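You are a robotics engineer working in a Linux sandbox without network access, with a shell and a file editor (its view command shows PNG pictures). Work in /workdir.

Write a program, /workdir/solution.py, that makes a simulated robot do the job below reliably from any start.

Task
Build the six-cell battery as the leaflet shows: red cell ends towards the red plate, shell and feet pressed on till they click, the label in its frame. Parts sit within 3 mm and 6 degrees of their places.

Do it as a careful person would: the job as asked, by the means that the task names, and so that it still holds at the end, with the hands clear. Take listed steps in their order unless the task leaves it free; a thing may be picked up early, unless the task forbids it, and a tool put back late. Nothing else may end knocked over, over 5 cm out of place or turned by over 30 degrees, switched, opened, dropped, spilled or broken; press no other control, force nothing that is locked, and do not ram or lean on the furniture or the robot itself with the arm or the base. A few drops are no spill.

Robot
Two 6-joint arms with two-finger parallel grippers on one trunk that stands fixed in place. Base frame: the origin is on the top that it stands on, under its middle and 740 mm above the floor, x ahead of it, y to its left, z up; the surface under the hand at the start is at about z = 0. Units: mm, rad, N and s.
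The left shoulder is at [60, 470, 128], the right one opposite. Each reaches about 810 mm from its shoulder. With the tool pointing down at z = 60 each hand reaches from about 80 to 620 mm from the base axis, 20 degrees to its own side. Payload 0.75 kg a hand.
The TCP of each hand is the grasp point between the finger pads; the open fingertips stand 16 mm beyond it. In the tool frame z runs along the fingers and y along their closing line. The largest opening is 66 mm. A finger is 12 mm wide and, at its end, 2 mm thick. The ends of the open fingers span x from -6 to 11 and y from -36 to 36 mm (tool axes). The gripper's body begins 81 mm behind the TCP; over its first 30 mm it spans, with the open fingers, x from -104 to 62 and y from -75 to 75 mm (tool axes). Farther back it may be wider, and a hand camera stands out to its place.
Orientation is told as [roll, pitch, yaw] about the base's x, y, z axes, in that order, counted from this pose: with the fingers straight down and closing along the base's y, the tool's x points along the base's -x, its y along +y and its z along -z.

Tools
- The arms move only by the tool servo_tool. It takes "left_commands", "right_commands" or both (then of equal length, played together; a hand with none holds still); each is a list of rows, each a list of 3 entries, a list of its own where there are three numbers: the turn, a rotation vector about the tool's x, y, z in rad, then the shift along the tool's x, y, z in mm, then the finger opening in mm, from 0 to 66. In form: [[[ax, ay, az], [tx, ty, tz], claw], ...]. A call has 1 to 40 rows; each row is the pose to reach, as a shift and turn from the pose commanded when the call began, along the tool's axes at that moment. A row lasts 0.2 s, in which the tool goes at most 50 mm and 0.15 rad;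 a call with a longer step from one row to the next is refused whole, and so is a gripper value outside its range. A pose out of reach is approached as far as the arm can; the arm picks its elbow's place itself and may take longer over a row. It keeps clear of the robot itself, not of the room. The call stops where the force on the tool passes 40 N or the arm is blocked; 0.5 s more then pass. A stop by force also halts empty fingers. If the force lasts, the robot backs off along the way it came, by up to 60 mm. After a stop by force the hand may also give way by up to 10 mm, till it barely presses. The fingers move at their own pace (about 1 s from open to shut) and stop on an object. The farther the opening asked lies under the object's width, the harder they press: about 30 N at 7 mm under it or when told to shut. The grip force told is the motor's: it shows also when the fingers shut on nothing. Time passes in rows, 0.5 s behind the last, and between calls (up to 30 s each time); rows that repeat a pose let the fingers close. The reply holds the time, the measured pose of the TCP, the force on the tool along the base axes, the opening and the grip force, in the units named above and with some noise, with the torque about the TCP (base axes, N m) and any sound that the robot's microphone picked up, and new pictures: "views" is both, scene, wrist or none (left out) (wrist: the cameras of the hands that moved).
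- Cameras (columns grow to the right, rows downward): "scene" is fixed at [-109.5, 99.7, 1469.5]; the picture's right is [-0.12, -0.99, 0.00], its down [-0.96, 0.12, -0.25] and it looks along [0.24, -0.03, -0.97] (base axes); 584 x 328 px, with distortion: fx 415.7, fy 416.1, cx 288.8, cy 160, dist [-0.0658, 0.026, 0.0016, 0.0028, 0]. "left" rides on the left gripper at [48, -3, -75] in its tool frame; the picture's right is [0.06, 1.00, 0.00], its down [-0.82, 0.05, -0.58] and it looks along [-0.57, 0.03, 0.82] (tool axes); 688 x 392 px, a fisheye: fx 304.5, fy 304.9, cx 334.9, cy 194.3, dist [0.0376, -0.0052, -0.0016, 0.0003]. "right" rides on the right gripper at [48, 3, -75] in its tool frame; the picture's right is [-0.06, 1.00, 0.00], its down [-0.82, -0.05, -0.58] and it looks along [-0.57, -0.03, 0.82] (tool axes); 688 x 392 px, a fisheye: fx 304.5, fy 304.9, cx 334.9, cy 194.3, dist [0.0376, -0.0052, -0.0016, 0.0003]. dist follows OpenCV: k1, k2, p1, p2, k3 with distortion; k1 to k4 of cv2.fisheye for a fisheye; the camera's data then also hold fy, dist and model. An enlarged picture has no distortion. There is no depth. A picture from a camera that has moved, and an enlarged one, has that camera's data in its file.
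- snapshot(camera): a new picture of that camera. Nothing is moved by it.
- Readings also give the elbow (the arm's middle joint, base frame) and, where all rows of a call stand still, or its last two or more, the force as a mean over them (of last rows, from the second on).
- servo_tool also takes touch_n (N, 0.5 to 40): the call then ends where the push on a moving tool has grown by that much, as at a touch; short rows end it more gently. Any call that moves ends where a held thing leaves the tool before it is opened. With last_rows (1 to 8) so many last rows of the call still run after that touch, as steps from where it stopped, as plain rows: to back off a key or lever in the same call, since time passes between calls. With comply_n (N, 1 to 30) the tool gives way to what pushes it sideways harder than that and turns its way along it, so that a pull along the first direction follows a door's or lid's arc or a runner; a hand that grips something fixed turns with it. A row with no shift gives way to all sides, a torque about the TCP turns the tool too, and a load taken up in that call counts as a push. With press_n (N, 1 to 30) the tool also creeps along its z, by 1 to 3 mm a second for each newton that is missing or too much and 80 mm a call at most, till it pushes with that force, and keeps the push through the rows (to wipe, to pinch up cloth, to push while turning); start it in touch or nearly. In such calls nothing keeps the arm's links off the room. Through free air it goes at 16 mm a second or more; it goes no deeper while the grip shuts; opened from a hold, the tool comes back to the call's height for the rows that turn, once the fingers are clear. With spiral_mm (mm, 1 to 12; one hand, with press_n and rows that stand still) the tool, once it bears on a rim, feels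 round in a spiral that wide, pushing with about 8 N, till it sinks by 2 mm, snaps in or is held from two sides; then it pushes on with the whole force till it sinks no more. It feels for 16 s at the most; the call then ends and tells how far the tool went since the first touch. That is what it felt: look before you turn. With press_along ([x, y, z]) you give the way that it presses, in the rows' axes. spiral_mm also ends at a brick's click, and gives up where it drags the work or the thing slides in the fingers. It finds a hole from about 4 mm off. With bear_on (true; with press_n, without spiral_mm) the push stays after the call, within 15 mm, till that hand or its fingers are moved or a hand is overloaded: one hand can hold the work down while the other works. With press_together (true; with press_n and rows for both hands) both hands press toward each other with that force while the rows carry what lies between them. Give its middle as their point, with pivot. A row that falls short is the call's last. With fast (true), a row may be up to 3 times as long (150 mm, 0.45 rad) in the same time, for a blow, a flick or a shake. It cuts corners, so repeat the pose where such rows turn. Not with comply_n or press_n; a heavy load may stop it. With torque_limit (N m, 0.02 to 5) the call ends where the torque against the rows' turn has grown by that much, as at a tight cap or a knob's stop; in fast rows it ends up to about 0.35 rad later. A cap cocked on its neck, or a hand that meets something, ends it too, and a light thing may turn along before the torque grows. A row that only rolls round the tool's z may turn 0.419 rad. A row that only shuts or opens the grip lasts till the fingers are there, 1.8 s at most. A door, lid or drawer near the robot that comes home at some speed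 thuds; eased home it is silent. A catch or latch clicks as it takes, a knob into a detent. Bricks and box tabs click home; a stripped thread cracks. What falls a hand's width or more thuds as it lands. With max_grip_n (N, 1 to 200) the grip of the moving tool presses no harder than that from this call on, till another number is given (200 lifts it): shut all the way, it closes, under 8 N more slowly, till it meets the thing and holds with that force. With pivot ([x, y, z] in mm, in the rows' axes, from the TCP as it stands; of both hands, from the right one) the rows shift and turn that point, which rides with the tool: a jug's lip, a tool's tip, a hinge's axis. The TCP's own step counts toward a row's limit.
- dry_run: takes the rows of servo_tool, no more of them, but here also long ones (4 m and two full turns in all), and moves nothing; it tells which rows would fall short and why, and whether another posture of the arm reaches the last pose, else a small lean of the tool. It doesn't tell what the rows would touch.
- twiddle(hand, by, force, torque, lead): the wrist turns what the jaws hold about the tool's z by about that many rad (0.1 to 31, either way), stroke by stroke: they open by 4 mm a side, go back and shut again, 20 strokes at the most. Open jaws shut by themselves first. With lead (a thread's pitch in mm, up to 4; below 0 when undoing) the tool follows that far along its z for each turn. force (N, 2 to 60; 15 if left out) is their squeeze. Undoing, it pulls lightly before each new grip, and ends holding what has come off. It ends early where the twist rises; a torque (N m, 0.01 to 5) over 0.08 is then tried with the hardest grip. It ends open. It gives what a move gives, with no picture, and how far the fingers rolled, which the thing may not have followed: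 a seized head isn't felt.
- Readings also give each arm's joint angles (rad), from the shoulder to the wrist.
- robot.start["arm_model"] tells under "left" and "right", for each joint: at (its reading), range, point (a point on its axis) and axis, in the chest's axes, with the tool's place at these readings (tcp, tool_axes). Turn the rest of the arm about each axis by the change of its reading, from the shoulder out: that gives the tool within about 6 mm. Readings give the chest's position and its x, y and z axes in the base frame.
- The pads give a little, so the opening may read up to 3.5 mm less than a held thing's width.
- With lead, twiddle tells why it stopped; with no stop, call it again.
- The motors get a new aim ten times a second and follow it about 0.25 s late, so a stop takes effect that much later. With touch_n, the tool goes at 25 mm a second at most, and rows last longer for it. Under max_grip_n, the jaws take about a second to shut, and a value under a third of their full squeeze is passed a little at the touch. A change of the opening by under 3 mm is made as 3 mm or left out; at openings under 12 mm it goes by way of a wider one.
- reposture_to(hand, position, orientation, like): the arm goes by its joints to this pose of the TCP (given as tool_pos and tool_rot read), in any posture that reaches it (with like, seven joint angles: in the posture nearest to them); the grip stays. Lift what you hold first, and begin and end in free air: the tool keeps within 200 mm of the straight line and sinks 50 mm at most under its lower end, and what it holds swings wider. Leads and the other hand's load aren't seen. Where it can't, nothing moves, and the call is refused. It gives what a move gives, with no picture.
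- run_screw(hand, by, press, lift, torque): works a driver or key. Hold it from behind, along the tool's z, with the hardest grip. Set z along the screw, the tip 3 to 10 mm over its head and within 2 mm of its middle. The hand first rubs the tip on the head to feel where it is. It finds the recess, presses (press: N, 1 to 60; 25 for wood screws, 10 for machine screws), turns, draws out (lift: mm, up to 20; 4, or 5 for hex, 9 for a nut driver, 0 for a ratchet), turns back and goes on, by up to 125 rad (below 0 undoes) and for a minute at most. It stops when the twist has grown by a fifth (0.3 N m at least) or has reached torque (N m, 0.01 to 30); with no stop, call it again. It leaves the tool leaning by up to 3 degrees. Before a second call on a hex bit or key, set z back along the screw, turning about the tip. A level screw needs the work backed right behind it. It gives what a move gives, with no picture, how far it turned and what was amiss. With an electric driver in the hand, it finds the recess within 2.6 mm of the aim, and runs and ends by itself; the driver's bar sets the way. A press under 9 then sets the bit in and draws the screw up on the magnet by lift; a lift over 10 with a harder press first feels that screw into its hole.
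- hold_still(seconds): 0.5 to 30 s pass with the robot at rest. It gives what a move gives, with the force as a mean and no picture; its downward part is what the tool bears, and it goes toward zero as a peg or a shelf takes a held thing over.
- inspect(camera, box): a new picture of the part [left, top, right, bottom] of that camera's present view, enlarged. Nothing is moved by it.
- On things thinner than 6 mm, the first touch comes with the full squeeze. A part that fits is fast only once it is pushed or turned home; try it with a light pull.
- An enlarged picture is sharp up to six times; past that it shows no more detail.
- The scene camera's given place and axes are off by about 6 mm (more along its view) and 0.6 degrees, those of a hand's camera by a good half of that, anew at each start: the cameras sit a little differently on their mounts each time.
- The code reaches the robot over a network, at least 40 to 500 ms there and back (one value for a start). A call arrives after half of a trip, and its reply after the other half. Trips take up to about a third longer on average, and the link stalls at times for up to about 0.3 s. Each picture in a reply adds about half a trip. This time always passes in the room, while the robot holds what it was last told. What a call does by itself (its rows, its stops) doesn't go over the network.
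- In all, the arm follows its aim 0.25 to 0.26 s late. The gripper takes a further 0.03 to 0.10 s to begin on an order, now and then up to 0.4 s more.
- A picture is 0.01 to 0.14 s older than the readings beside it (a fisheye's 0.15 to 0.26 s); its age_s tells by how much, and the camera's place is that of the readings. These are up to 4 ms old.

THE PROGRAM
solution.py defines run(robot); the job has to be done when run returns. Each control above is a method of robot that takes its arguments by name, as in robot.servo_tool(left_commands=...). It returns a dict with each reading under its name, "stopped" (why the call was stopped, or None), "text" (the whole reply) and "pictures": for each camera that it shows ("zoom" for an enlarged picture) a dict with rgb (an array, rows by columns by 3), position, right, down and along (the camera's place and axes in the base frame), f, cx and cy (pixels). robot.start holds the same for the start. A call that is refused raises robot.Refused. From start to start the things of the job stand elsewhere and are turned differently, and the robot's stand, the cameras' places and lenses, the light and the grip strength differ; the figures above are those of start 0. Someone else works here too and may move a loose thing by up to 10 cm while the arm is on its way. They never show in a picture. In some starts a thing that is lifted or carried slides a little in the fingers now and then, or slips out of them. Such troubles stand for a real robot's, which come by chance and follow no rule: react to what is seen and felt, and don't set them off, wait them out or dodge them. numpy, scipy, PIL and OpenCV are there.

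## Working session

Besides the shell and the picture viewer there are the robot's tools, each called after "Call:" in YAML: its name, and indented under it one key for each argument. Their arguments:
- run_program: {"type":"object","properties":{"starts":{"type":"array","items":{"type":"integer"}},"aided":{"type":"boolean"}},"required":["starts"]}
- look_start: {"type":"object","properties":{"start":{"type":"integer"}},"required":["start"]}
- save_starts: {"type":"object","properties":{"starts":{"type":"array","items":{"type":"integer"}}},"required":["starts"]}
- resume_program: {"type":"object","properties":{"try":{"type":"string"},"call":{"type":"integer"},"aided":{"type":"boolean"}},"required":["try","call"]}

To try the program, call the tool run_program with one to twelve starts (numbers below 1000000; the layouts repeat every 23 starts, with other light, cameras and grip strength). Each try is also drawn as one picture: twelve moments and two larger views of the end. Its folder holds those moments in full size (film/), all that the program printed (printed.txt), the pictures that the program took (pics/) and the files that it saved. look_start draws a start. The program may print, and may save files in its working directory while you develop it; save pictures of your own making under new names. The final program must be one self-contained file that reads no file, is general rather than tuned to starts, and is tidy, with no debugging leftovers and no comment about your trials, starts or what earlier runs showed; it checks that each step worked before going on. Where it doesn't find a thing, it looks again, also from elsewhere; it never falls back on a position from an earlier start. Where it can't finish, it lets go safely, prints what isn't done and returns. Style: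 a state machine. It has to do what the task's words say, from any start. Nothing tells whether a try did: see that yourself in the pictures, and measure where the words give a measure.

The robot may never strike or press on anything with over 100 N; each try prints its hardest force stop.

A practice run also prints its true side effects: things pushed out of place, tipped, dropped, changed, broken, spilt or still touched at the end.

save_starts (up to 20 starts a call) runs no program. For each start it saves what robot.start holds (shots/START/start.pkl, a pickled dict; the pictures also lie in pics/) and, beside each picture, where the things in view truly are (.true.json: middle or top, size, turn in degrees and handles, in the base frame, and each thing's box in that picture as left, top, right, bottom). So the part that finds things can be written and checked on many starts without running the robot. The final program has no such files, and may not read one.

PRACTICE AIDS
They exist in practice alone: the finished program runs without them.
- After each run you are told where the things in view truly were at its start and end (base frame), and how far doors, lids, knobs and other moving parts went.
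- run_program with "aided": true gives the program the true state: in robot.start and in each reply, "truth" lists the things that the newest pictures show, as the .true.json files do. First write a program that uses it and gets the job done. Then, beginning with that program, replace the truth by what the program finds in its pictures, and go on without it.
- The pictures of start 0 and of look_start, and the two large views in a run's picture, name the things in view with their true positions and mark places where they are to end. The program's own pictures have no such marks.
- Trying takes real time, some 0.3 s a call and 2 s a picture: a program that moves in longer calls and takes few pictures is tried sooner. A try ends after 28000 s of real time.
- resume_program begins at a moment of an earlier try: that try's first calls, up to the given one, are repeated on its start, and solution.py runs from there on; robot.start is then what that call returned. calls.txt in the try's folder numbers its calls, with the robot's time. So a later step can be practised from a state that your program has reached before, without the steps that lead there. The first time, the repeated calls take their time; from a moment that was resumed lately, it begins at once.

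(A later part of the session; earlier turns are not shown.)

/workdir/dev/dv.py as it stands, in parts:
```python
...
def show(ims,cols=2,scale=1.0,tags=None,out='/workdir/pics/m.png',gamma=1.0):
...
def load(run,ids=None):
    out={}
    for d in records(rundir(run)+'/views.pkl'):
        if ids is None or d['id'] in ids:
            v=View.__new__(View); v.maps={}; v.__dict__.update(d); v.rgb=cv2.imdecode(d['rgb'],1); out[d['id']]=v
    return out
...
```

Call:
run_program:
  starts: [1,17,21,6]
  aided: true

```text
start 1: the program ran to its end; ended at 2338 s after 1028 calls; force stops 0; side effects: none; picture: runs/027_start1/film.png
truly, at the start (base frame, mm): round cell middle [172.0, 233.0, 13.0], turned -17.0 degrees; round cell middle [332.0, 72.0, 15.0], turned -22.0 degrees; round cell middle [374.0, 398.0, 9.0], turned 14.0 degrees; round cell middle [114.0, -134.0, 9.0], turned 109.0 degrees; round cell middle [240.0, 370.0, 9.0], turned -80.0 degrees; round cell middle [13.0, 117.0, 9.0], turned 143.0 degrees; black contact plate middle [377.0, 165.0, 15.0], turned -90.0 degrees; white contact plate middle [377.0, 265.0, 15.0], turned -90.0 degrees; white contact plate middle [377.0, 115.0, 15.0], turned -90.0 degrees; red contact plate middle [377.0, 215.0, 15.0], turned -90.0 degrees; green protection board middle [285.0, -573.0, 15.0], turned -88.0 degrees; yellow connector middle [235.0, -453.0, 12.0], turned -29.0 degrees; rating label middle [357.0, -39.0, 75.0], turned -90.0 degrees; upper shell middle [550.0, -291.0, 10.0], turned -56.0 degrees; rubber foot middle [206.0, -103.0, 4.0], turned -110.0 degrees; rubber foot middle [449.0, -148.0, 4.0], turned -127.0 degrees
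truly, at the end (base frame, mm): round cell middle [172.0, 233.0, 13.0], turned -17.0 degrees; round cell middle [332.0, 72.0, 15.0], turned -21.0 degrees; round cell middle [374.0, 398.0, 9.0], turned 14.0 degrees; round cell middle [114.0, -134.0, 9.0], turned 109.0 degrees; round cell middle [240.0, 370.0, 9.0], turned -80.0 degrees; round cell middle [13.0, 117.0, 9.0], turned 143.0 degrees; black contact plate middle [271.0, 5.0, 19.0], turned -90.0 degrees; white contact plate middle [377.0, 265.0, 15.0], turned -90.0 degrees; white contact plate middle [377.0, 115.0, 15.0], turned -90.0 degrees; red contact plate middle [377.0, 215.0, 15.0], turned -90.0 degrees; green protection board middle [285.0, -573.0, 15.0], turned -88.0 degrees; yellow connector middle [235.0, -453.0, 12.0], turned -29.0 degrees; rating label middle [357.0, -39.0, 75.0], turned -90.0 degrees; upper shell middle [550.0, -291.0, 10.0], turned -56.0 degrees; rubber foot middle [206.0, -103.0, 4.0], turned -110.0 degrees; parts board middle [363.0, -444.0, 6.0], turned -88.0 degrees
Trouble: the black plate is not seen in its seat
Trouble: no black plate is found
Trouble: no black plate is found
Trouble: no black plate is found
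Trouble: no black plate is found
Trouble: no black plate is found
Not done: the black plate of step 2
Not done: the white plate of step 2
Not done: the white plate of step 2
Not done: the red plate of step 2
Not done: the board of step 3
Not done: the connector of step 3
Not done: the cell of step 4
Not done: the cell of step 4
Not done: the cell of step 4
Not done: the cell of step 4
Not done: the cell of step 4
Not done: the cell of step 4
Not done: the upper shell of step 5
Not done: the foot of step 6
Not done: the foot of step 6
Not done: the label of step 7
calls 1028 t 2337.5 cpu 172

start 17: the program ran to its end; ended at 2081 s after 1020 calls; force stops 2, the hardest at 44 N; side effects: none; picture: runs/027_start17/film.png
truly, at the start (base frame, mm): round cell middle [186.0, -93.0, 9.0], turned 71.0 degrees; round cell middle [366.0, 410.0, 15.0], turned 163.0 degrees; round cell middle [373.0, 70.0, 9.0], turned -115.0 degrees; round cell middle [443.0, 285.0, 9.0], turned -63.0 degrees; round cell middle [104.0, 159.0, 9.0], turned -125.0 degrees; round cell middle [226.0, 416.0, 15.0], turned 1.0 degrees; black contact plate middle [369.0, 276.0, 15.0], turned -90.0 degrees; white contact plate middle [370.0, 376.0, 15.0], turned -90.0 degrees; white contact plate middle [369.0, 226.0, 15.0], turned -90.0 degrees; red contact plate middle [370.0, 326.0, 15.0], turned -90.0 degrees; green protection board middle [515.0, -177.0, 9.0], turned 5.0 degrees; yellow connector middle [541.0, -106.0, 9.0], turned 19.0 degrees; rating label middle [364.0, -59.0, 75.0], turned -79.0 degrees; upper shell middle [404.0, -358.0, 15.0], turned 93.0 degrees; rubber foot middle [253.0, -219.0, 10.0], turned -73.0 degrees; rubber foot middle [84.0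, -254.0, 4.0], turned 72.0 degrees
truly, at the end (base frame, mm): round cell middle [281.0, -69.0, 19.0], turned -90.0 degrees; round cell middle [259.0, -69.0, 19.0], turned -90.0 degrees; round cell middle [281.0, 0.0, 19.0], turned -90.0 degrees; rating label middle [275.0, 1.0, 32.0], turned 0.0 degrees; upper shell middle [275.0, 1.0, 26.0], turned 90.0 degrees; rubber foot middle [275.0, 91.0, 36.0], turned -127.0 degrees; rubber foot middle [275.0, -89.0, 36.0], turned 50.0 degrees; parts board middle [297.0, 302.0, 7.0], turned -90.0 degrees; parts board middle [305.0, -305.0, 6.0], turned -90.0 degrees; leaflet middle [583.0, 328.0, 133.0], turned -90.0 degrees; label feeder middle [401.0, -52.0, 38.0], turned -79.0 degrees
Trouble: the cell does not go between its plates
The press ended early: stopped in row 2 (right hand): the force on the tool passed its limit at 41 N (the readings are from after the stop); the commanded pose is now the measured one
The press ended early: stopped in row 2 (right hand): the force on the tool passed its limit at 44 N (the readings are from after the stop); the commanded pose is now the measured one
Trouble: the foot does not click
The battery is built
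calls 1020 t 2080.6 cpu 88

start 21: the program ran to its end; ended at 1808 s after 895 calls; force stops 0; side effects: cp label is still touched; picture: runs/027_start21/film.png
truly, at the start (base frame, mm): round cell middle [106.0, 154.0, 9.0], turned -6.0 degrees; round cell middle [402.0, 369.0, 9.0], turned 145.0 degrees; round cell middle [87.0, -59.0, 9.0], turned 21.0 degrees; round cell middle [474.0, 199.0, 9.0], turned 81.0 degrees; round cell middle [284.0, 221.0, 15.0], turned 24.0 degrees; round cell middle [151.0, 257.0, 9.0], turned 119.0 degrees; black contact plate middle [390.0, 137.0, 15.0], turned -91.0 degrees; white contact plate middle [391.0, 237.0, 15.0], turned -91.0 degrees; white contact plate middle [389.0, 87.0, 15.0], turned -91.0 degrees; red contact plate middle [391.0, 187.0, 15.0], turned -91.0 degrees; green protection board middle [575.0, -209.0, 9.0], turned -167.0 degrees; yellow connector middle [50.0, -271.0, 9.0], turned -94.0 degrees; rating label middle [391.0, -90.0, 75.0], turned -96.0 degrees; upper shell middle [393.0, -308.0, 16.0], turned 78.0 degrees; rubber foot middle [125.0, -278.0, 4.0], turned 25.0 degrees; rubber foot middle [267.0, -449.0, 10.0], turned 20.0 degrees
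truly, at the end (base frame, mm): round cell middle [259.0, -171.0, 19.0], turned -90.0 degrees; round cell middle [282.0, -172.0, 19.0], turned -90.0 degrees; round cell middle [282.0, -31.0, 19.0], turned -90.0 degrees; yellow connector middle [297.0, -170.0, 20.0], turned -90.0 degrees; rating label middle [283.0, -406.0, 180.0], turned 1.0 degrees; upper shell middle [275.0, -100.0, 26.0], turned 90.0 degrees; rubber foot middle [275.0, -10.0, 36.0], turned 28.0 degrees; rubber foot middle [275.0, -190.0, 36.0], turned 81.0 degrees; parts board middle [305.0, -405.0, 6.0], turned -90.0 degrees; parts board middle [318.0, 164.0, 7.0], turned -91.0 degrees; lower shell middle [275.0, -100.0, 15.0], turned -90.0 degrees; leaflet middle [584.0, 200.0, 133.0], turned -90.0 degrees; label feeder middle [429.0, -95.0, 38.0], turned -96.0 degrees
The label has not stayed in its frame
Not done: the label of step 7
calls 895 t 1807.5 cpu 84

start 6: the program ran to its end; ended at 1715 s after 901 calls; force stops 0; side effects: cp label is still touched; picture: runs/027_start6/film.png
truly, at the start (base frame, mm): round cell middle [172.0, -87.0, 9.0], turned 138.0 degrees; round cell middle [133.0, -6.0, 9.0], turned -138.0 degrees; round cell middle [352.0, 369.0, 12.0], turned 116.0 degrees; round cell middle [464.0, 322.0, 9.0], turned 59.0 degrees; round cell middle [-16.0, 122.0, 9.0], turned 127.0 degrees; round cell middle [159.0, 73.0, 9.0], turned 76.0 degrees; black contact plate middle [387.0, 201.0, 15.0], turned -87.0 degrees; white contact plate middle [382.0, 301.0, 15.0], turned -87.0 degrees; white contact plate middle [390.0, 151.0, 15.0], turned -87.0 degrees; red contact plate middle [384.0, 251.0, 15.0], turned -87.0 degrees; green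 protection board middle [474.0, -472.0, 3.0], turned -104.0 degrees; yellow connector middle [147.0, -257.0, 9.0], turned 173.0 degrees; rating label middle [375.0, -129.0, 75.0], turned -95.0 degrees; upper shell middle [453.0, -356.0, 16.0], turned 178.0 degrees; rubber foot middle [120.0, -349.0, 4.0], turned -172.0 degrees; rubber foot middle [363.0, -254.0, 4.0], turned 7.0 degrees
truly, at the end (base frame, mm): round cell middle [281.0, -172.0, 19.0], turned -89.0 degrees; round cell middle [259.0, -171.0, 19.0], turned -90.0 degrees; round cell middle [282.0, -101.0, 19.0], turned -90.0 degrees; rating label middle [275.0, -410.0, 178.0], turned 0.0 degrees; upper shell middle [275.0, -100.0, 26.0], turned -90.0 degrees; rubber foot middle [275.0, -190.0, 36.0], turned -173.0 degrees; rubber foot middle [275.0, -10.0, 36.0], turned 33.0 degrees; parts board middle [338.0, -430.0, 6.0], turned -92.0 degrees; parts board middle [314.0, 223.0, 7.0], turned -87.0 degrees; label feeder middle [413.0, -132.0, 38.0], turned -95.0 degrees; lower shell middle [275.0, -100.0, 15.0], turned -90.0 degrees; leaflet middle [584.0, 200.0, 133.0], turned -90.0 degrees
Trouble: the board is not where it was
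The label has not stayed in its frame
Not done: the label of step 7
calls 901 t 1714.5 cpu 84
```

```bash
cd /workdir && python3 dev/rep.py 027 | cut -c1-230; for r in 21 6 17; do awk '/take_label label/{p=1} p' runs/027_start$r/log.txt | grep -v "grip\|settle\|descend\|push\|measure_hold" | cut -c1-130; done
```

```text
== 027_start1 #1027 t2333 cpu172 finish black plate [-
   {'search': 10, 'recover': 6} ['[276.4 -101.5 0. ] -90.31 views [10, 15] fingers [2, 2] med 0.18 rms 0.30']
   26 #119 check black plate [-105. -4.] 'the black plate is not seen in its seat') <- check
   37 #230 search black plate [-105. -4.] 'no black plate is found') <- search
   48 #408 search black plate [-105. -4.] 'no black plate is found') <- search
   59 #586 search black plate [-105. -4.] 'no black plate is found') <- search
   70 #764 search black plate [-105. -4.] 'no black plate is found') <- search
   81 #942 search black plate [-105. -4.] 'no black plate is found') <- search
   low: locate black plate -0.52, check black plate -0.15
   label: [] lays 0
   off: ['white plate unseen', 'white plate unseen', 'red plate unseen', 'board unseen', 'connector unseen', 'cell unseen', 'cell unseen', 'cell unseen', 'cell unseen', 'cell unseen', 'cell unseen', 'upper shell unseen', 'foot uns
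== 027_start17 #1016 t2066 cpu88 finish 
   {'search': 1, 'relay': 2, 'recover': 2} ['[268.6 0.5 0. ] -90.14 views [15, 13] fingers [2, 2] med 0.18 rms 0.30']
   178 #394 insert cell [70. 7.] 'the cell does not go between its plates') <- insert tuck_in
   retries 3 #394 insert cell [70. 7.]
   368 #759 press foot [-90. 0.5] #776 servo_tool: stops so far: 1, the hardest at 41 N | stopped in row 2 (right hand): the force on the tool passed its limit at 4
   378 #759 press foot [-90. 0.5] #795 servo_tool: stops so far: 2, the hardest at 44 N | stopped in row 2 (right hand): the force on the tool passed its limit at 4
   379 #759 press foot [-90. 0.5] 'the foot does not click') <- press
   low: measure_load foot -0.17, approach upper shell -0.05
   label: ['1.21[-0.5 0.4 0.4 0. 0.1 -0. ]'] lays 5
   off: []
== 027_start21 #891 t1793 cpu83 finish label [0. 0.5]
   {'search': 1, 'relay': 2} ['[270.7 -103.6 0. ] -90.28 views [13, 15] fingers [2, 2] med 0.15 rms 0.27']
   low: fetch foot -0.04, approach upper shell -0.01
   label: ['0.60[2.6 -2.1 0. 0. 0. -0.3]'] lays 5
   off: ['cell70 [ 0. -2.  0.] yaw 0 tilt 11', 'label0 [ 0.6  3.  10. ] yaw 0 tilt 2']
== 027_start6 #897 t1701 cpu84 finish label [0. 0.5]
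   {'search': 2, 'relay': 3, 'hand_over': 1, 'recover': 1} ['[276.7 -99.9 0. ] -90.01 views [13, 15] fingers [2, 2] med 0.20 rms 0.51']
   130 #313 fetch board [-30. 22.2] 'the board is not where it was') <- fetch
   low: locate board -0.62, fetch board -0.12, approach upper shell -0.02
   label: ['0.73[3. -2.4 -0. 0. -0. -0. ]'] lays 3
   off: ['cell70 [-1. -2.  0.] yaw 1 tilt 11', 'cell0 [-2.  0.  0.] yaw 0 tilt 11', 'label0 [ 0.6  3.  11. ] yaw 0 tilt 5']
#815 t1650 cpu80 take_label label [0. 0.5]
    fit locate v[127] 1.26 (0.77 0.98) moved [0.2 0.6 -0.2 0.7 0.6 -0. ] vs truth [-3.3 -4.1 0.6] tilt 0
    fit take_label v[128] 1.25 (0.76 1.00) moved [-1.5 -0.1 0.5 -0.2 -0.6 -0.1] vs truth [-4.8 -4.1 1.1] tilt 0
#833 t1698 cpu81 bring_label label [0. 0.5]
    fit approach v[130] 0.79 (0.58 0.43) moved [-1.5 -0.6 -0.2 -0. 0. 0.2] vs truth [-3.3 -5.1 -2.7] tilt 0
#843 t1724 cpu82 lay_label label [0. 0.5]
    flap measure_end v133 1.26 (0.76 1.00) [-1.4 -0. 0.1 -0. 0.1 0.1]
    flap measure_end v134 1.27 (0.77 1.00) [0.6 -0.1 0. -0. -2.1 0.2]
    flap measure_end v135 1.27 (0.78 1.00) [-2. -2. 0.1 -0.1 1.7 -0.2]
    flap measure_end v136 1.27 (0.77 1.00) [-0.4 -0.3 0.1 -0. -1.1 0.1]
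    flap measure_end v137 1.25 (0.75 1.00) [-0.6 -1. 0.2 -0.2 1.4 0.2]
#890 t1793 cpu83 smooth_label label [0. 0.5]
    flap smooth_label v138 0.60 (0.47 0.28) [2.6 -2.1 0. 0. 0. -0.3]
#891 t1793 cpu83 finish label [0. 0.5]
#835 t1590 cpu81 take_label label [0. 0.5]
    fit locate v[138] 1.21 (0.75 0.91) moved [0.2 -1.3 -0.5 1.4 0.4 0.1] vs truth [2.1 0.3 0.5] tilt 0
    fit take_label v[139] 1.23 (0.75 1.00) moved [-2.2 -0.1 0.6 -0.1 -1. -0. ] vs truth [-0.1 0.4 1.1] tilt 0
#854 t1636 cpu82 bring_label label [0. 0.5]
    fit approach v[141] 0.78 (0.58 0.42) moved [-1.1 -1.4 -0.2 0. 0. 0.2] vs truth [2.6 -2. -2.7] tilt 0
#864 t1661 cpu83 lay_label label [0. 0.5]
    flap measure_end v144 1.24 (0.75 1.00) [-2. 1.2 0.1 0.1 -1.4 0. ]
    flap measure_end v145 1.26 (0.76 1.00) [0.1 0.2 0. 0.1 -2.4 0.1]
    flap measure_end v146 1.24 (0.75 0.99) [-1. -0.5 0.2 -0.1 1.2 0.1]
#896 t1701 cpu84 smooth_label label [0. 0.5]
    flap smooth_label v147 0.73 (0.58 0.33) [3. -2.4 -0. 0. -0. -0. ]
#897 t1701 cpu84 finish label [0. 0.5]
#900 t1836 cpu84 take_label label [0. 0.5]
    fit locate v[136] 1.20 (0.76 0.87) moved [-0.1 -0.2 0.5 -0.2 0.1 -0. ] vs truth [-5.7 0.6 0.6] tilt 0
    fit take_label v[137] 1.24 (0.76 1.00) moved [-2.7 -0.2 0. -0.1 -0.6 0.1] vs truth [-8.4 -0.1 0.6] tilt 0
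#918 t1885 cpu85 bring_label label [0. 0.5]
    fit approach v[139] 0.75 (0.56 0.38) moved [-0.5 -0.9 0.1 0. 0. 0.2] vs truth [-5. -1. -2.4] tilt 0
#928 t1914 cpu86 lay_label label [0. 0.5]
    flap measure_end v142 1.23 (0.77 0.92) [-0.8 0.4 0. 0. -1.3 -0.1]
    flap measure_end v143 1.21 (0.76 0.92) [0.2 0.6 0.1 0.1 1.1 -0.1]
    flap measure_end v144 1.19 (0.73 0.94) [-1.4 0.6 0.1 -0. 1.1 0.6]
    flap measure_end v145 1.22 (0.76 0.91) [-0.1 -0.5 0.1 -0. -0.3 0.3]
    flap measure_end v146 1.17 (0.71 0.93) [-0.7 0.7 0.2 0. -0. -0.1]
#968 t1975 cpu87 smooth_label label [0. 0.5]
    flap smooth_label v147 1.21 (0.75 0.95) [-0.5 0.4 0.4 0. 0.1 -0. ]
#1016 t2066 cpu88 finish 
```

```bash
cd /workdir && sed -n 1,30p runs/027_start1/log.txt | cut -c1-170; cd dev;  python3 - <<'E'
from dv import *
ims=[];tags=[]
for r in ('027_start21','027_start6'):
    V=load(r); I=list(V)[-3:]; ims+=[V[i].rgb for i in I]; tags+=['%d %s'%(i,V[i].tag) for i in I]
show(ims,3,.55,tags)
E
```

```text
#0 t0 cpu0 find_jig 
    grip r 22 -> 22.1
    grip l 22 -> 22.5
    jig [276.4 -101.1 0. ] -90.29 views [7, 9] fingers [2, 2] med 0.14 rms 0.25
#50 t87 cpu3 survey 
    parts label 1.09 (360 -39), black plate 0.66 (379 111), black plate 0.92 (380 163), red plate 0.98 (380 213), red plate 0.84 (381 219) T, connector 0.91 (233 -453), c
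#71 t123 cpu20 refine 
    jig [276.4 -101.5 0. ] -90.31 views [10, 15] fingers [2, 2] med 0.18 rms 0.30
#93 t206 cpu23 fetch black plate [-105. -4.]
    plan left 0.2 at [380.6 163.9 11.1] hold [0. 0. 2.5] lean 0.00 roll 0.00 
    fit locate v[42] 1.20 (0.71 1.00) moved [-0.6 0.4 2.4 -2.1 -0.1 0.2] vs truth [4.1 -1.5 -1.5] tilt 0
    plan left 0.2 at [381.1 163.5 13.5] hold [0. 0. 2.5] lean 0.00 roll 0.00 
    fit fetch v[42, 43] 1.13 (0.64 1.00) moved [0.4 0.6 1.9 0.1 -0.7 0.5] each ['1.13', '1.15'] vs truth [3.7 -2.1 0.4] tilt 0
    grip l 14 -> 13.7
    settle l [-0.5 -0.7 0. -0. -0. 0.1] #102
    settle l [-0.1 -0.1 -0.3 -0. -0. -0.1] #105
    grip l 0 -> 2.9
#107 t241 cpu24 insert black plate [-105. -4.]
    fit measure_load v[44] 1.06 (0.68 0.76) moved [0.1 0. -0.5 -0. 1.1 0. ]
    fit measure_load v[44] 1.07 (0.68 0.78) moved [1.1 0.1 -2.1 0. -1. -0. ]
    settle l [-0. -0.4 0.8 0.1 -0.1 0.1] #112
    descend [-0.1 -0.5 -0.3] F [-0.5 0.9 -0.7] #117
    grip l 13 -> 13.0
#119 t260 cpu25 check black plate [-105. -4.]
    fit check v[45, 46] 0.65 (0.51 0.29) moved [-0.4 -0.3 0.7 0.3 1.7 -0.1] each ['0.68', '0.62'] vs truth [1.6 -1.8 0.7] tilt 0
  !! Trouble('the black plate is not seen in its seat') <- check
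#124 t268 cpu25 recover black plate [-105. -4.]
#126 t273 cpu25 search black plate [-105. -4.]
    parts label 1.09 (360 -39), red plate 0.98 (380 213), red plate 0.84 (381 219) T, connector 0.91 (233 -453), cell 0.95 (16 115), cell 1.09 (174 232), cell 1.12 (336 6
#223 t493 cpu44 fetch black plate [-105. -4.]
```

View /workdir/pics/m.png

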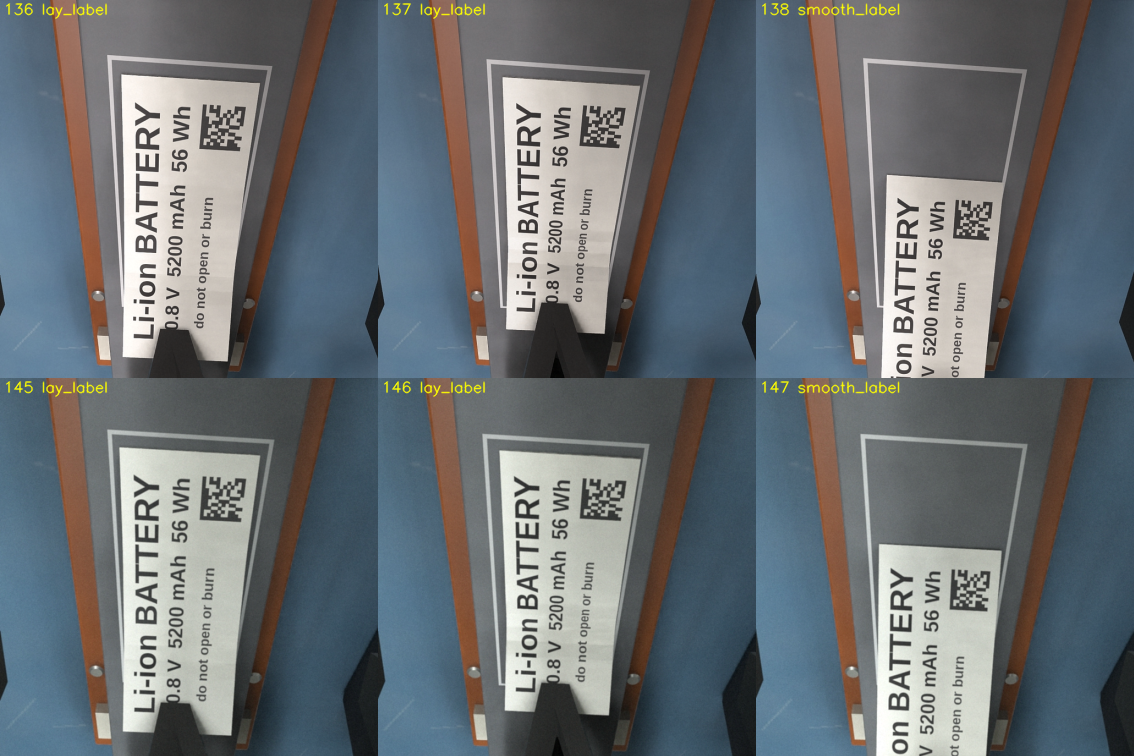

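```bash
cd /workdir; wc -l dev/src/*; ls runs | tail -20
```

```text
   100 dev/src/10_geometry.py
   164 dev/src/15_pictures.py
   288 dev/src/20_arm.py
   164 dev/src/25_fit.py
   145 dev/src/30_jig.py
   188 dev/src/35_parts.py
   178 dev/src/40_bench.py
   112 dev/src/45_plans.py
   242 dev/src/50_skills.py
   125 dev/src/55_label.py
   404 dev/src/60_job.py
  2110 total
018_start11
018_start13
019_start11
020_start11
021_start11
022_start11
023_start0
023_start11
023_start6
023_start9
024_start0
024_start10
024_start6
024_start9
025_start9
026_start9
027_start1
027_start17
027_start21
027_start6
```

```bash
cd /workdir; cat dev/src/60_job.py
```

```text
# --------------------------------------------------------------------------- the job

# Views of the jig, for the right arm: distance, yaw, pitch, roll, and how far towards the arm's own side.
HIGH_VIEWS = ((260, 0, 0.3, -0.2, 40), (200, 0, 0, 0.1, 0), (190, 0.9, 0.2, 0, 30), (250, 1.57, -0.1, 0, 30),
              (200, 1.57, 0.3, 0, 30), (300, 0.6, 0, 0.3, 0), (190, -0.7, 0.1, 0.3, 30), (240, -1.2, 0.35, 0, 60))
LOW_VIEWS = ((140, -1.57, 0, 0, 0), (140, -1.57, 0, 0, 60), (135, 0, 0, 0, 30), (140, 1.57, 0, 0, -30),
             (140, 1.57, 0, 0, 40), (135, 2.9, 0, 0, 30))
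# Places of the left hand, and its pitch, from which it sees its half of the bench.
SURVEY = (((330, 470, 270), 0.3), ((410, 380, 290), -0.05), ((380, 150, 270), -0.1), ((260, 170, 260), 0.3),
          ((160, 190, 270), 0.45))
KINDS = (BLACK_PLATE, RED_PLATE, BOARD, CONNECTOR, CELL, SHELL, FOOT)
PATIENCE = 60  # states without a part fitted, after which the job is given up


class Job:
    """The state machine. Each state is a method that returns the next state; one that goes wrong is followed by recover."""

    def __init__(self, robot):
        self.robot, self.bench = robot, Bench()
        self.arms = [Worker(robot, side, self.bench) for side in ('left', 'right')]
        self.arms[0].fellow, self.arms[1].fellow = self.arms[::-1]
        self.calibration = Calibration(self.arms)
        self.seat, self.part, self.arm, self.goal, self.laying = None, None, None, None, None
        self.doubted, self.missing, self.dropped, self.failed, self.effort = [], None, False, None, 0

    def run(self, state):
        while state != self.finish and self.effort < PATIENCE:
            self.effort += 1
            following = self.attempt(state)
            if following is None and state != self.recover:
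                self.failed, self.effort = state.__name__, self.effort + 1
            state = following or self.recover
        self.finish()

    def attempt(self, step):
        """The result of a step, or None if it went wrong."""
        try:
            return step()
        except (Trouble, self.robot.Refused, np.linalg.LinAlgError) as trouble:
            print('Trouble:', trouble)

    def use(self, arm):
        arm.fellow.park()
        self.arm = arm
        return arm

    # ---- getting to know the place

    def view_jig(self, arm, views, lowest):
        for distance, yaw, pitch, roll, aside in views:
            for extra in (0, 30, 60, 90):
                point = self.calibration.jig[:3, 3] + (0, arm.sign * (aside + extra), FLOOR)
                tool = sighting(point, distance, -arm.sign * yaw, pitch, -arm.sign * roll)
                if tool[2, 3] > lowest and arm.can_go(tool):
                    arm.travel(tool)
                    self.calibration.add(arm.look())
                    break

    def find_jig(self):
        """Each arm finds the jig's marks, views them from all round, and then looks at its own fingers."""
        for arm in self.arms[::-1]:
            self.use(arm)
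            for x, y in ((280, 120), (280, 20), (280, 220), (360, 100), (220, 100)):
                arm.travel(tool_pose((x, arm.sign * y, 190), 0, 0.2))
                if self.calibration.add(arm.look()):
                    break
            else:
                raise Trouble('the jig is not found')
            self.view_jig(arm, HIGH_VIEWS, 100)
            arm.travel(tool_pose((250, arm.sign * 280, 150), 0, 0.3))
            for opening in (22, 66):
                arm.grip(opening)
                self.robot.hold_still(seconds=0.5)
                self.calibration.add_fingers(arm.zoom((215, 75, 455, 235)))
        self.calibration.solve()
        self.bench.jig = self.calibration.jig
        return self.survey

    def survey(self):
        """Looks over the whole bench, and notes the leaflet, the dispenser and the parts."""
        views = []
        for arm in self.arms:
            self.use(arm)
            for (x, y, z), pitch in SURVEY[::-1]:
                arm.travel(tool_pose((x, arm.sign * y, z), 0, pitch))
                views.append(arm.look())
                self.bench.note_bare(views[-1])
        self.bench.find_edges()
        self.bench.find_leaflet(views)
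        self.note_label(views)
        for kind in KINDS:
            for view in views:
                self.note_all(view, kind)
        return self.refine

    def note_label(self, views):
        """Notes the label, and the dispenser under it."""
        fits = [fit for view in views for fit in find(view, LABEL, lambda place: self.bench.top.clearance(place) < 0, DISPENSER_TOP)]
        best = max(fits, key=lambda fit: fit.score, default=None)
        if best is not None and best.score > LABEL.sure:
            self.bench.note(LABEL, best)
            self.bench.note_dispenser(best.pose)

    def note_all(self, view, kind, in_jig=False):
        """Notes the loose parts of a kind that a picture shows on the bench, or else on top of the jig."""
        def wanted(place):
            return self.bench.may_lie(place) and self.bench.in_jig(place) == in_jig and not self.bench.is_fitted(kind, place)
        for fit in find(view, kind, wanted, 22.0 if in_jig else 3.0):
            doubted = any(other is kind and np.linalg.norm(place - fit.pose[:3, 3]) < 15 for other, place in self.doubted)
            if wanted(fit.pose[:3, 3]) and fit.score > kind.sure + (0.1 if doubted else 0.0 if in_jig else -0.15):
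                self.bench.note(kind, fit)

    def refine(self):
        """Views the marks from the height at which the hands will work."""
        for arm in self.arms[::-1]:
            self.view_jig(self.use(arm), LOW_VIEWS, 50)
        self.calibration.solve()
        self.bench.jig = self.calibration.jig
        return self.choose

    # ---- what to do next

    def choose(self):
        """The next seat of the leaflet, and for it the part that lies farthest to the same side."""
        self.seat = next((seat for seat in self.bench.seats if seat.part is None), None)
        if self.seat is None:
            return self.finish
        seats = self.bench.open_seats(self.seat.kind)
        parts = sorted(self.bench.loose(self.seat.kind), key=lambda part: -part.score)[:len(seats)]
        if not parts or self.missing is not None:
            return self.search
        parts = [part for part in parts if part.score > part.kind.sure] or parts[:1]
        side = np.sign(self.seat.pose[0, 3] - np.mean([seat.pose[0, 3] for seat in seats]))
        if self.part not in parts:
            self.part = max(parts, key=lambda part: -side * part.place[1])
        return self.take_label if self.part.kind is LABEL else self.fetch

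    def look_over(self, place, kind):
        arm = self.use(self.arms[int(place[1] < 0)])
        for turns in ((0, 0.5, -0.5, 1.0, -1.0), (1.3, -1.3, 2.0, -2.0)):
            if arm.face(place * (1, 1, 0), 300, 0, turns, slant=0.15):
                view = arm.zoom_on(place[None] * (1, 1, 0), 125)
                if kind is LABEL:
                    self.note_label([view])
                else:
                    self.note_all(view, kind)
                if kind is not LABEL and self.dropped:
                    self.note_all(view, kind, in_jig=True)

    def search(self):
        """Looks for a missing part: where it was last, beside its fellows, and then all over the bench."""
        kind = self.seat.kind
        places = [] if self.missing is None else [self.missing]
        places += [part.place for part in self.bench.parts if kind in PLATES and part.kind in PLATES and part.seat is None]
        places += [np.array([x, y, 0.0]) for y in (300, 500, 100, -100, -300, -500) for x in (390, 170)]
        self.missing = None
        for place in places:
            self.look_over(place, kind)
            if any(part.score > kind.sure for part in self.bench.loose(kind)):
                return self.choose
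        if self.bench.loose(kind):
            return self.choose
        self.doubted = []
        raise Trouble('no %s is found' % kind.name)

    # ---- moving one part

    def plan(self, planner, arms):
        plan = planner.best(self.part.pose, arms)
        if plan.arm is None:
            self.doubt()
            raise Trouble('the %s is out of reach' % self.part.kind.name)
        return plan

    def doubt(self):
        self.bench.forget([self.part])
        self.doubted.append((self.part.kind, self.part.place))
        if self.part.score > self.part.kind.sure:
            self.missing = self.part.place

    def fetch(self):
        """Measures the part from two sides, takes it and lifts it."""
        part, kind = self.part, self.part.kind
        plan = self.plan(Planner(self.bench, self.arms, part, self.seat), self.arms)
        arm = self.use(plan.arm)
        views = [arm.side_view(kind, part.pose, part.pose @ plan.turn @ plan.hold)]
        fit = locate(views[0], kind, part.pose)
        if fit.score < kind.sure:
            self.doubt()
            return self.choose
        part.pose, part.score = fit.pose, fit.score
        self.bench.forget([other for other in self.bench.overlapping(kind, part.pose) if other is not part])
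        plan = self.plan(Planner(self.bench, self.arms, part, self.seat), [arm])
        hover = shifted(part.pose @ plan.turn @ plan.hold, UP * HOVER)
        arm.open_for(hover)
        arm.travel(hover)
        views.append(arm.picture_of(kind, part.pose))
        fit = Fit(kind.shape, views, part.pose, spread_of(kind, 1.5)).run()
        if min(rating(kind.shape, view, fit.pose) for view in views) < kind.sure - 0.22:
            raise Trouble('the %s is not where it was' % kind.name)
        part.pose, self.goal = fit.pose, plan.goal
        arm.take(part, part.pose @ plan.turn, plan.hold)
        arm.rise(HOVER + 6)
        return self.hand_over if part.toppled else self.relay if plan.goal is None else self.insert

    def relay(self):
        """Stands the part on a bare spot from where it can be taken to its seat."""
        frame = Planner(self.bench, self.arms, self.part, self.seat).resting_place(self.arm, inverse(self.arm.in_hand))
        if frame is None:
            raise Trouble('there is no room to put the %s down' % self.part.kind.name)
        self.arm.set_down(frame)
        return self.fetch

    def hand_over(self):
        """Passes a toppled part to the other hand, which takes it by its faces."""
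        giver, taker, part, kind = self.arm, self.arm.fellow, self.part, self.part.kind
        giver.travel(giver.tool_for(self.goal))
        giver.measure_load()
        frame = giver.pose @ giver.in_hand
        along = -np.sign(inverse(giver.in_hand)[0, 3]) * handing_place(kind)
        hold = min((holding(along, kind.tips, yaw) for yaw in (0, np.pi)), key=lambda hold: taker.cost(frame @ hold, 20, []))
        taker.grip(40)
        taker.move(frame @ hold @ pose((0, 0, -90)))
        taker.move(frame @ hold @ pose((0, 0, -HOVER)), 12.0)
        views = [taker.picture_of(kind, frame), giver.picture_of(kind, frame)]
        part.pose = Fit(kind.shape, views, frame, spread_of(kind, 1.5)).run().pose
        taker.take(part, part.pose, hold)
        giver.let_go(14.0)
        giver.back_off(70)
        self.use(taker)
        planner = Planner(self.bench, self.arms, part, self.seat)
        cost, self.goal = planner.putting(taker, hold)
        return self.insert if cost < planner.least + RELAY else self.relay

    def insert(self):
        """Brings the held part over its seat, lowers it in and lets go."""
        arm, kind = self.arm, self.part.kind
        arm.sounds = ''
        arm.travel(shifted(arm.tool_for(self.goal), UP * (kind.entry + 8)))
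        (arm.tuck_in if kind is CELL else arm.slot_in)(self.goal)
        arm.let_go(6.0)
        arm.rise(HOVER)
        return self.check

    def check(self):
        """Looks from two sides whether the part lies in its seat; if it lies askew, it is taken anew."""
        arm, part, kind = self.arm, self.part, self.part.kind
        arm.open_for(arm.pose)
        views = [arm.picture_of(kind, self.goal), arm.side_view(kind, self.goal, arm.pose)]
        fit = Fit(kind.shape, views, self.goal, spread_of(kind, 2.0)).run()
        part.pose, error = fit.pose, inverse(self.goal) @ fit.pose
        if fit.score < kind.sure - 0.15 or (kind is CELL and fit.colours < 0.7):
            self.doubt()
            self.dropped = True
            raise Trouble('the %s is not seen in its seat' % kind.name)
        tilt = abs(error[2, 0]) * kind.half[0]
        if np.abs(error[:2, 3]).max() > 2.6 or error[2, 3] + tilt > kind.release + kind.play + 3:
            raise Trouble('the %s lies askew' % kind.name)
        return self.press

    def press_on(self, frame, force, done):
        """Presses on that spot with the tips of the fingers."""
        yaws = (0, np.pi) if self.part.kind is CELL else (np.pi / 2, -np.pi / 2, 0, np.pi)
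        tools = [frame @ holding(0, -3 * abs(lean), yaw, lean) for lean in LEANS[:7] for yaw in yaws]
        cost, tool = cheapest((self.arm.cost(tool, 0, list(self.bench.fixtures.values())) + rank / 2, tool) for rank, tool in enumerate(tools))
        if cost == np.inf:
            raise Trouble('the %s cannot be pressed' % self.part.kind.name)
        return self.arm.press(tool, force, done)

    def press(self):
        """Presses the part home: the shell and the feet until they click, the others until they are down."""
        arm, part, kind = self.arm, self.part, self.part.kind
        arm.grip(12 if kind is CELL else 0)
        top = self.goal @ pose(UP * (kind.half[2] - (2.0 if kind is CELL else 0)))
        if kind in (SHELL, FOOT):
            for along in (0, -65, 65) if kind is SHELL else (0, 0):
                if 'snap' not in arm.sounds:
                    self.press_on(top @ pose((along, 0, -1)), kind.force, lambda height: 'snap' in arm.sounds)
            if 'snap' not in arm.sounds:
                raise Trouble('the %s does not click' % kind.name)
        elif self.press_on(top, kind.force, lambda height: height < 0.7) > 2.0:
            raise Trouble('the %s does not go home' % kind.name)
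        return self.accept

    def accept(self):
        self.part.seat, self.seat.part, self.part.pose = self.seat, self.part, self.goal
        self.dropped, self.effort = False, 0
        return self.choose

    # ---- the label

    def take_label(self):
        """Pinches the label's overhanging end and peels the label off the dispenser."""
        part = self.part
        plan = label_plan(self.bench, self.arms, part, self.seat)
        if plan.cost == np.inf:
            raise Trouble('the label is out of reach')
        arm, self.goal = self.use(plan.arm), plan.goal
        if not arm.face(part.place, 170, 0, (0, 0.5, -0.5, 1.0, -1.0)):
            raise Trouble('the dispenser is out of sight')
        fit = locate(arm.picture_of(LABEL, part.pose, 25.0), LABEL, part.pose)
        if fit.score < LABEL.sure:
            self.doubt()
            return self.choose
        self.bench.note_dispenser(fit.pose)
        arm.grip(32)
        arm.travel(fit.pose @ bent(TAKING) @ plan.hold @ pose((0, 0, -35)))
        fit = Fit(LABEL.shape, [arm.picture_of(LABEL, fit.pose)], fit.pose, (2, 2, 2, 0.01, 0.01, 0.02)).run()
        if fit.score < LABEL.sure:
            raise Trouble('the label is not where it was')
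        part.pose, tool = fit.pose, fit.pose @ bent(TAKING) @ plan.hold
        arm.settle(tool @ pose((0, 0, -20)), across=1.0, height=1.0, turn=0.02)
        arm.move(tool, 4.0)
        arm.settle(tool, across=0.8, height=0.8, turn=0.015, tries=4)
        arm.grip(0)
        for shift in PEEL:
            arm.move(shifted(tool, part.pose[:3, :3] @ shift), 4.0, free=False)
        if rating(LABEL.shape, arm.picture_of(LABEL, part.pose), part.pose) > LABEL.sure:
            raise Trouble('the label has stayed on the dispenser')
        arm.held, arm.in_hand = part, inverse(plan.hold)
        del self.bench.fixtures['overhang']
        arm.rise(35)
        return self.bring_label

    def bring_label(self):
        """Hangs the label over its frame, and checks how it is held."""
        self.laying = Laying(self.arm, self.goal)
        self.laying.approach()
        for height in (15, 8):
            self.arm.move(self.laying.tool(0, UP * height), 8.0)
            if not self.laying.measure_hold():
                self.arm.held = None
                self.doubt()
                raise Trouble('the label is not in the hand')
        return self.lay_label

    def lay_label(self):
        """Lays the label from its free end on; if it lies off its place, it is peeled up and laid again."""
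        for allowed in (1.5, 1.8, 2.1, 2.4):
            self.laying.line_up()
            if self.laying.roll_down() < allowed:
                self.arm.let_go(8.0)
                self.arm.back_off(20, 2.0)
                self.arm.rise(HOVER)
                return self.smooth_label
            self.laying.go_through((0.9, 0.6, 0.3, 0))
        raise Trouble('the label does not lie in its frame')

    def smooth_label(self):
        """Presses the label on from end to end, and checks that it lies in its frame."""
        place, views = self.laying.goal @ FREE_END, [self.laying.picture()]
        fit = Fit(flap_shape(2), views, place, (2.5, 2.5, 0.3, 0.003, 0.003, 0.04)).run()
        error = inverse(self.laying.goal) @ fit.pose @ inverse(FREE_END)
        if fit.score < LABEL.sure - 0.15 or np.linalg.norm(error[:2, 3]) > 3 or abs(yaw_of(error)) > 0.1:
            print('The label has not stayed in its frame')
            return self.finish
        arm = self.use(min(self.arms, key=lambda arm: np.linalg.norm(arm.chain.shoulder - self.goal[:3, 3])))
        arm.grip(0)
        for along in (34, 11, -11, -34):
            self.press_on(self.goal @ pose((along, 0, -1)), 8.0, lambda height: False)
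        return self.accept

    # ---- mishaps, and the end

    def recover(self):
        """Gets the hands clear after a mishap and decides how to go on."""
        for arm in self.arms:
            if arm.held is not None and arm.held.kind is not LABEL and not arm.grips(arm.held.kind, inverse(arm.in_hand)):
                self.bench.forget([arm.held])
                arm.held, self.missing, self.dropped = None, arm.pose[:3, 3], True
        for arm in sorted(self.arms, key=lambda arm: arm.held is not None):
            arm.get_clear()
        if self.seat is None:
            return getattr(self, self.failed)
        if self.failed in ('fetch', 'take_label'):
            self.part.failures.append(self.arm)
        self.arm = next((arm for arm in self.arms if arm.held is not None), self.arm)
        if self.arm.held is None:
            return self.choose
        if self.part.kind is LABEL:
            return self.bring_label
        return self.hand_over if abs(self.arm.in_hand[2, 2]) < 0.5 else self.relay

    def finish(self):
        """Puts down what is still held, takes the hands clear and tells what is left undone."""
        for arm in self.arms:
            if arm.held is not None and arm.held.kind is not LABEL:
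                self.arm = arm
                self.attempt(self.relay)
            if arm.held is not None:
                self.attempt(arm.unload)
        for arm in self.arms:
            self.attempt(arm.get_clear)
            self.attempt(arm.park)
        undone = [seat for seat in self.bench.seats if seat.part is None]
        for seat in undone:
            print('Not done: the %s of step %d' % (seat.kind.name, seat.step))
        if not undone:
            print('The battery is built')


def run(robot):
    job = Job(robot)
    job.run(job.find_jig)
```

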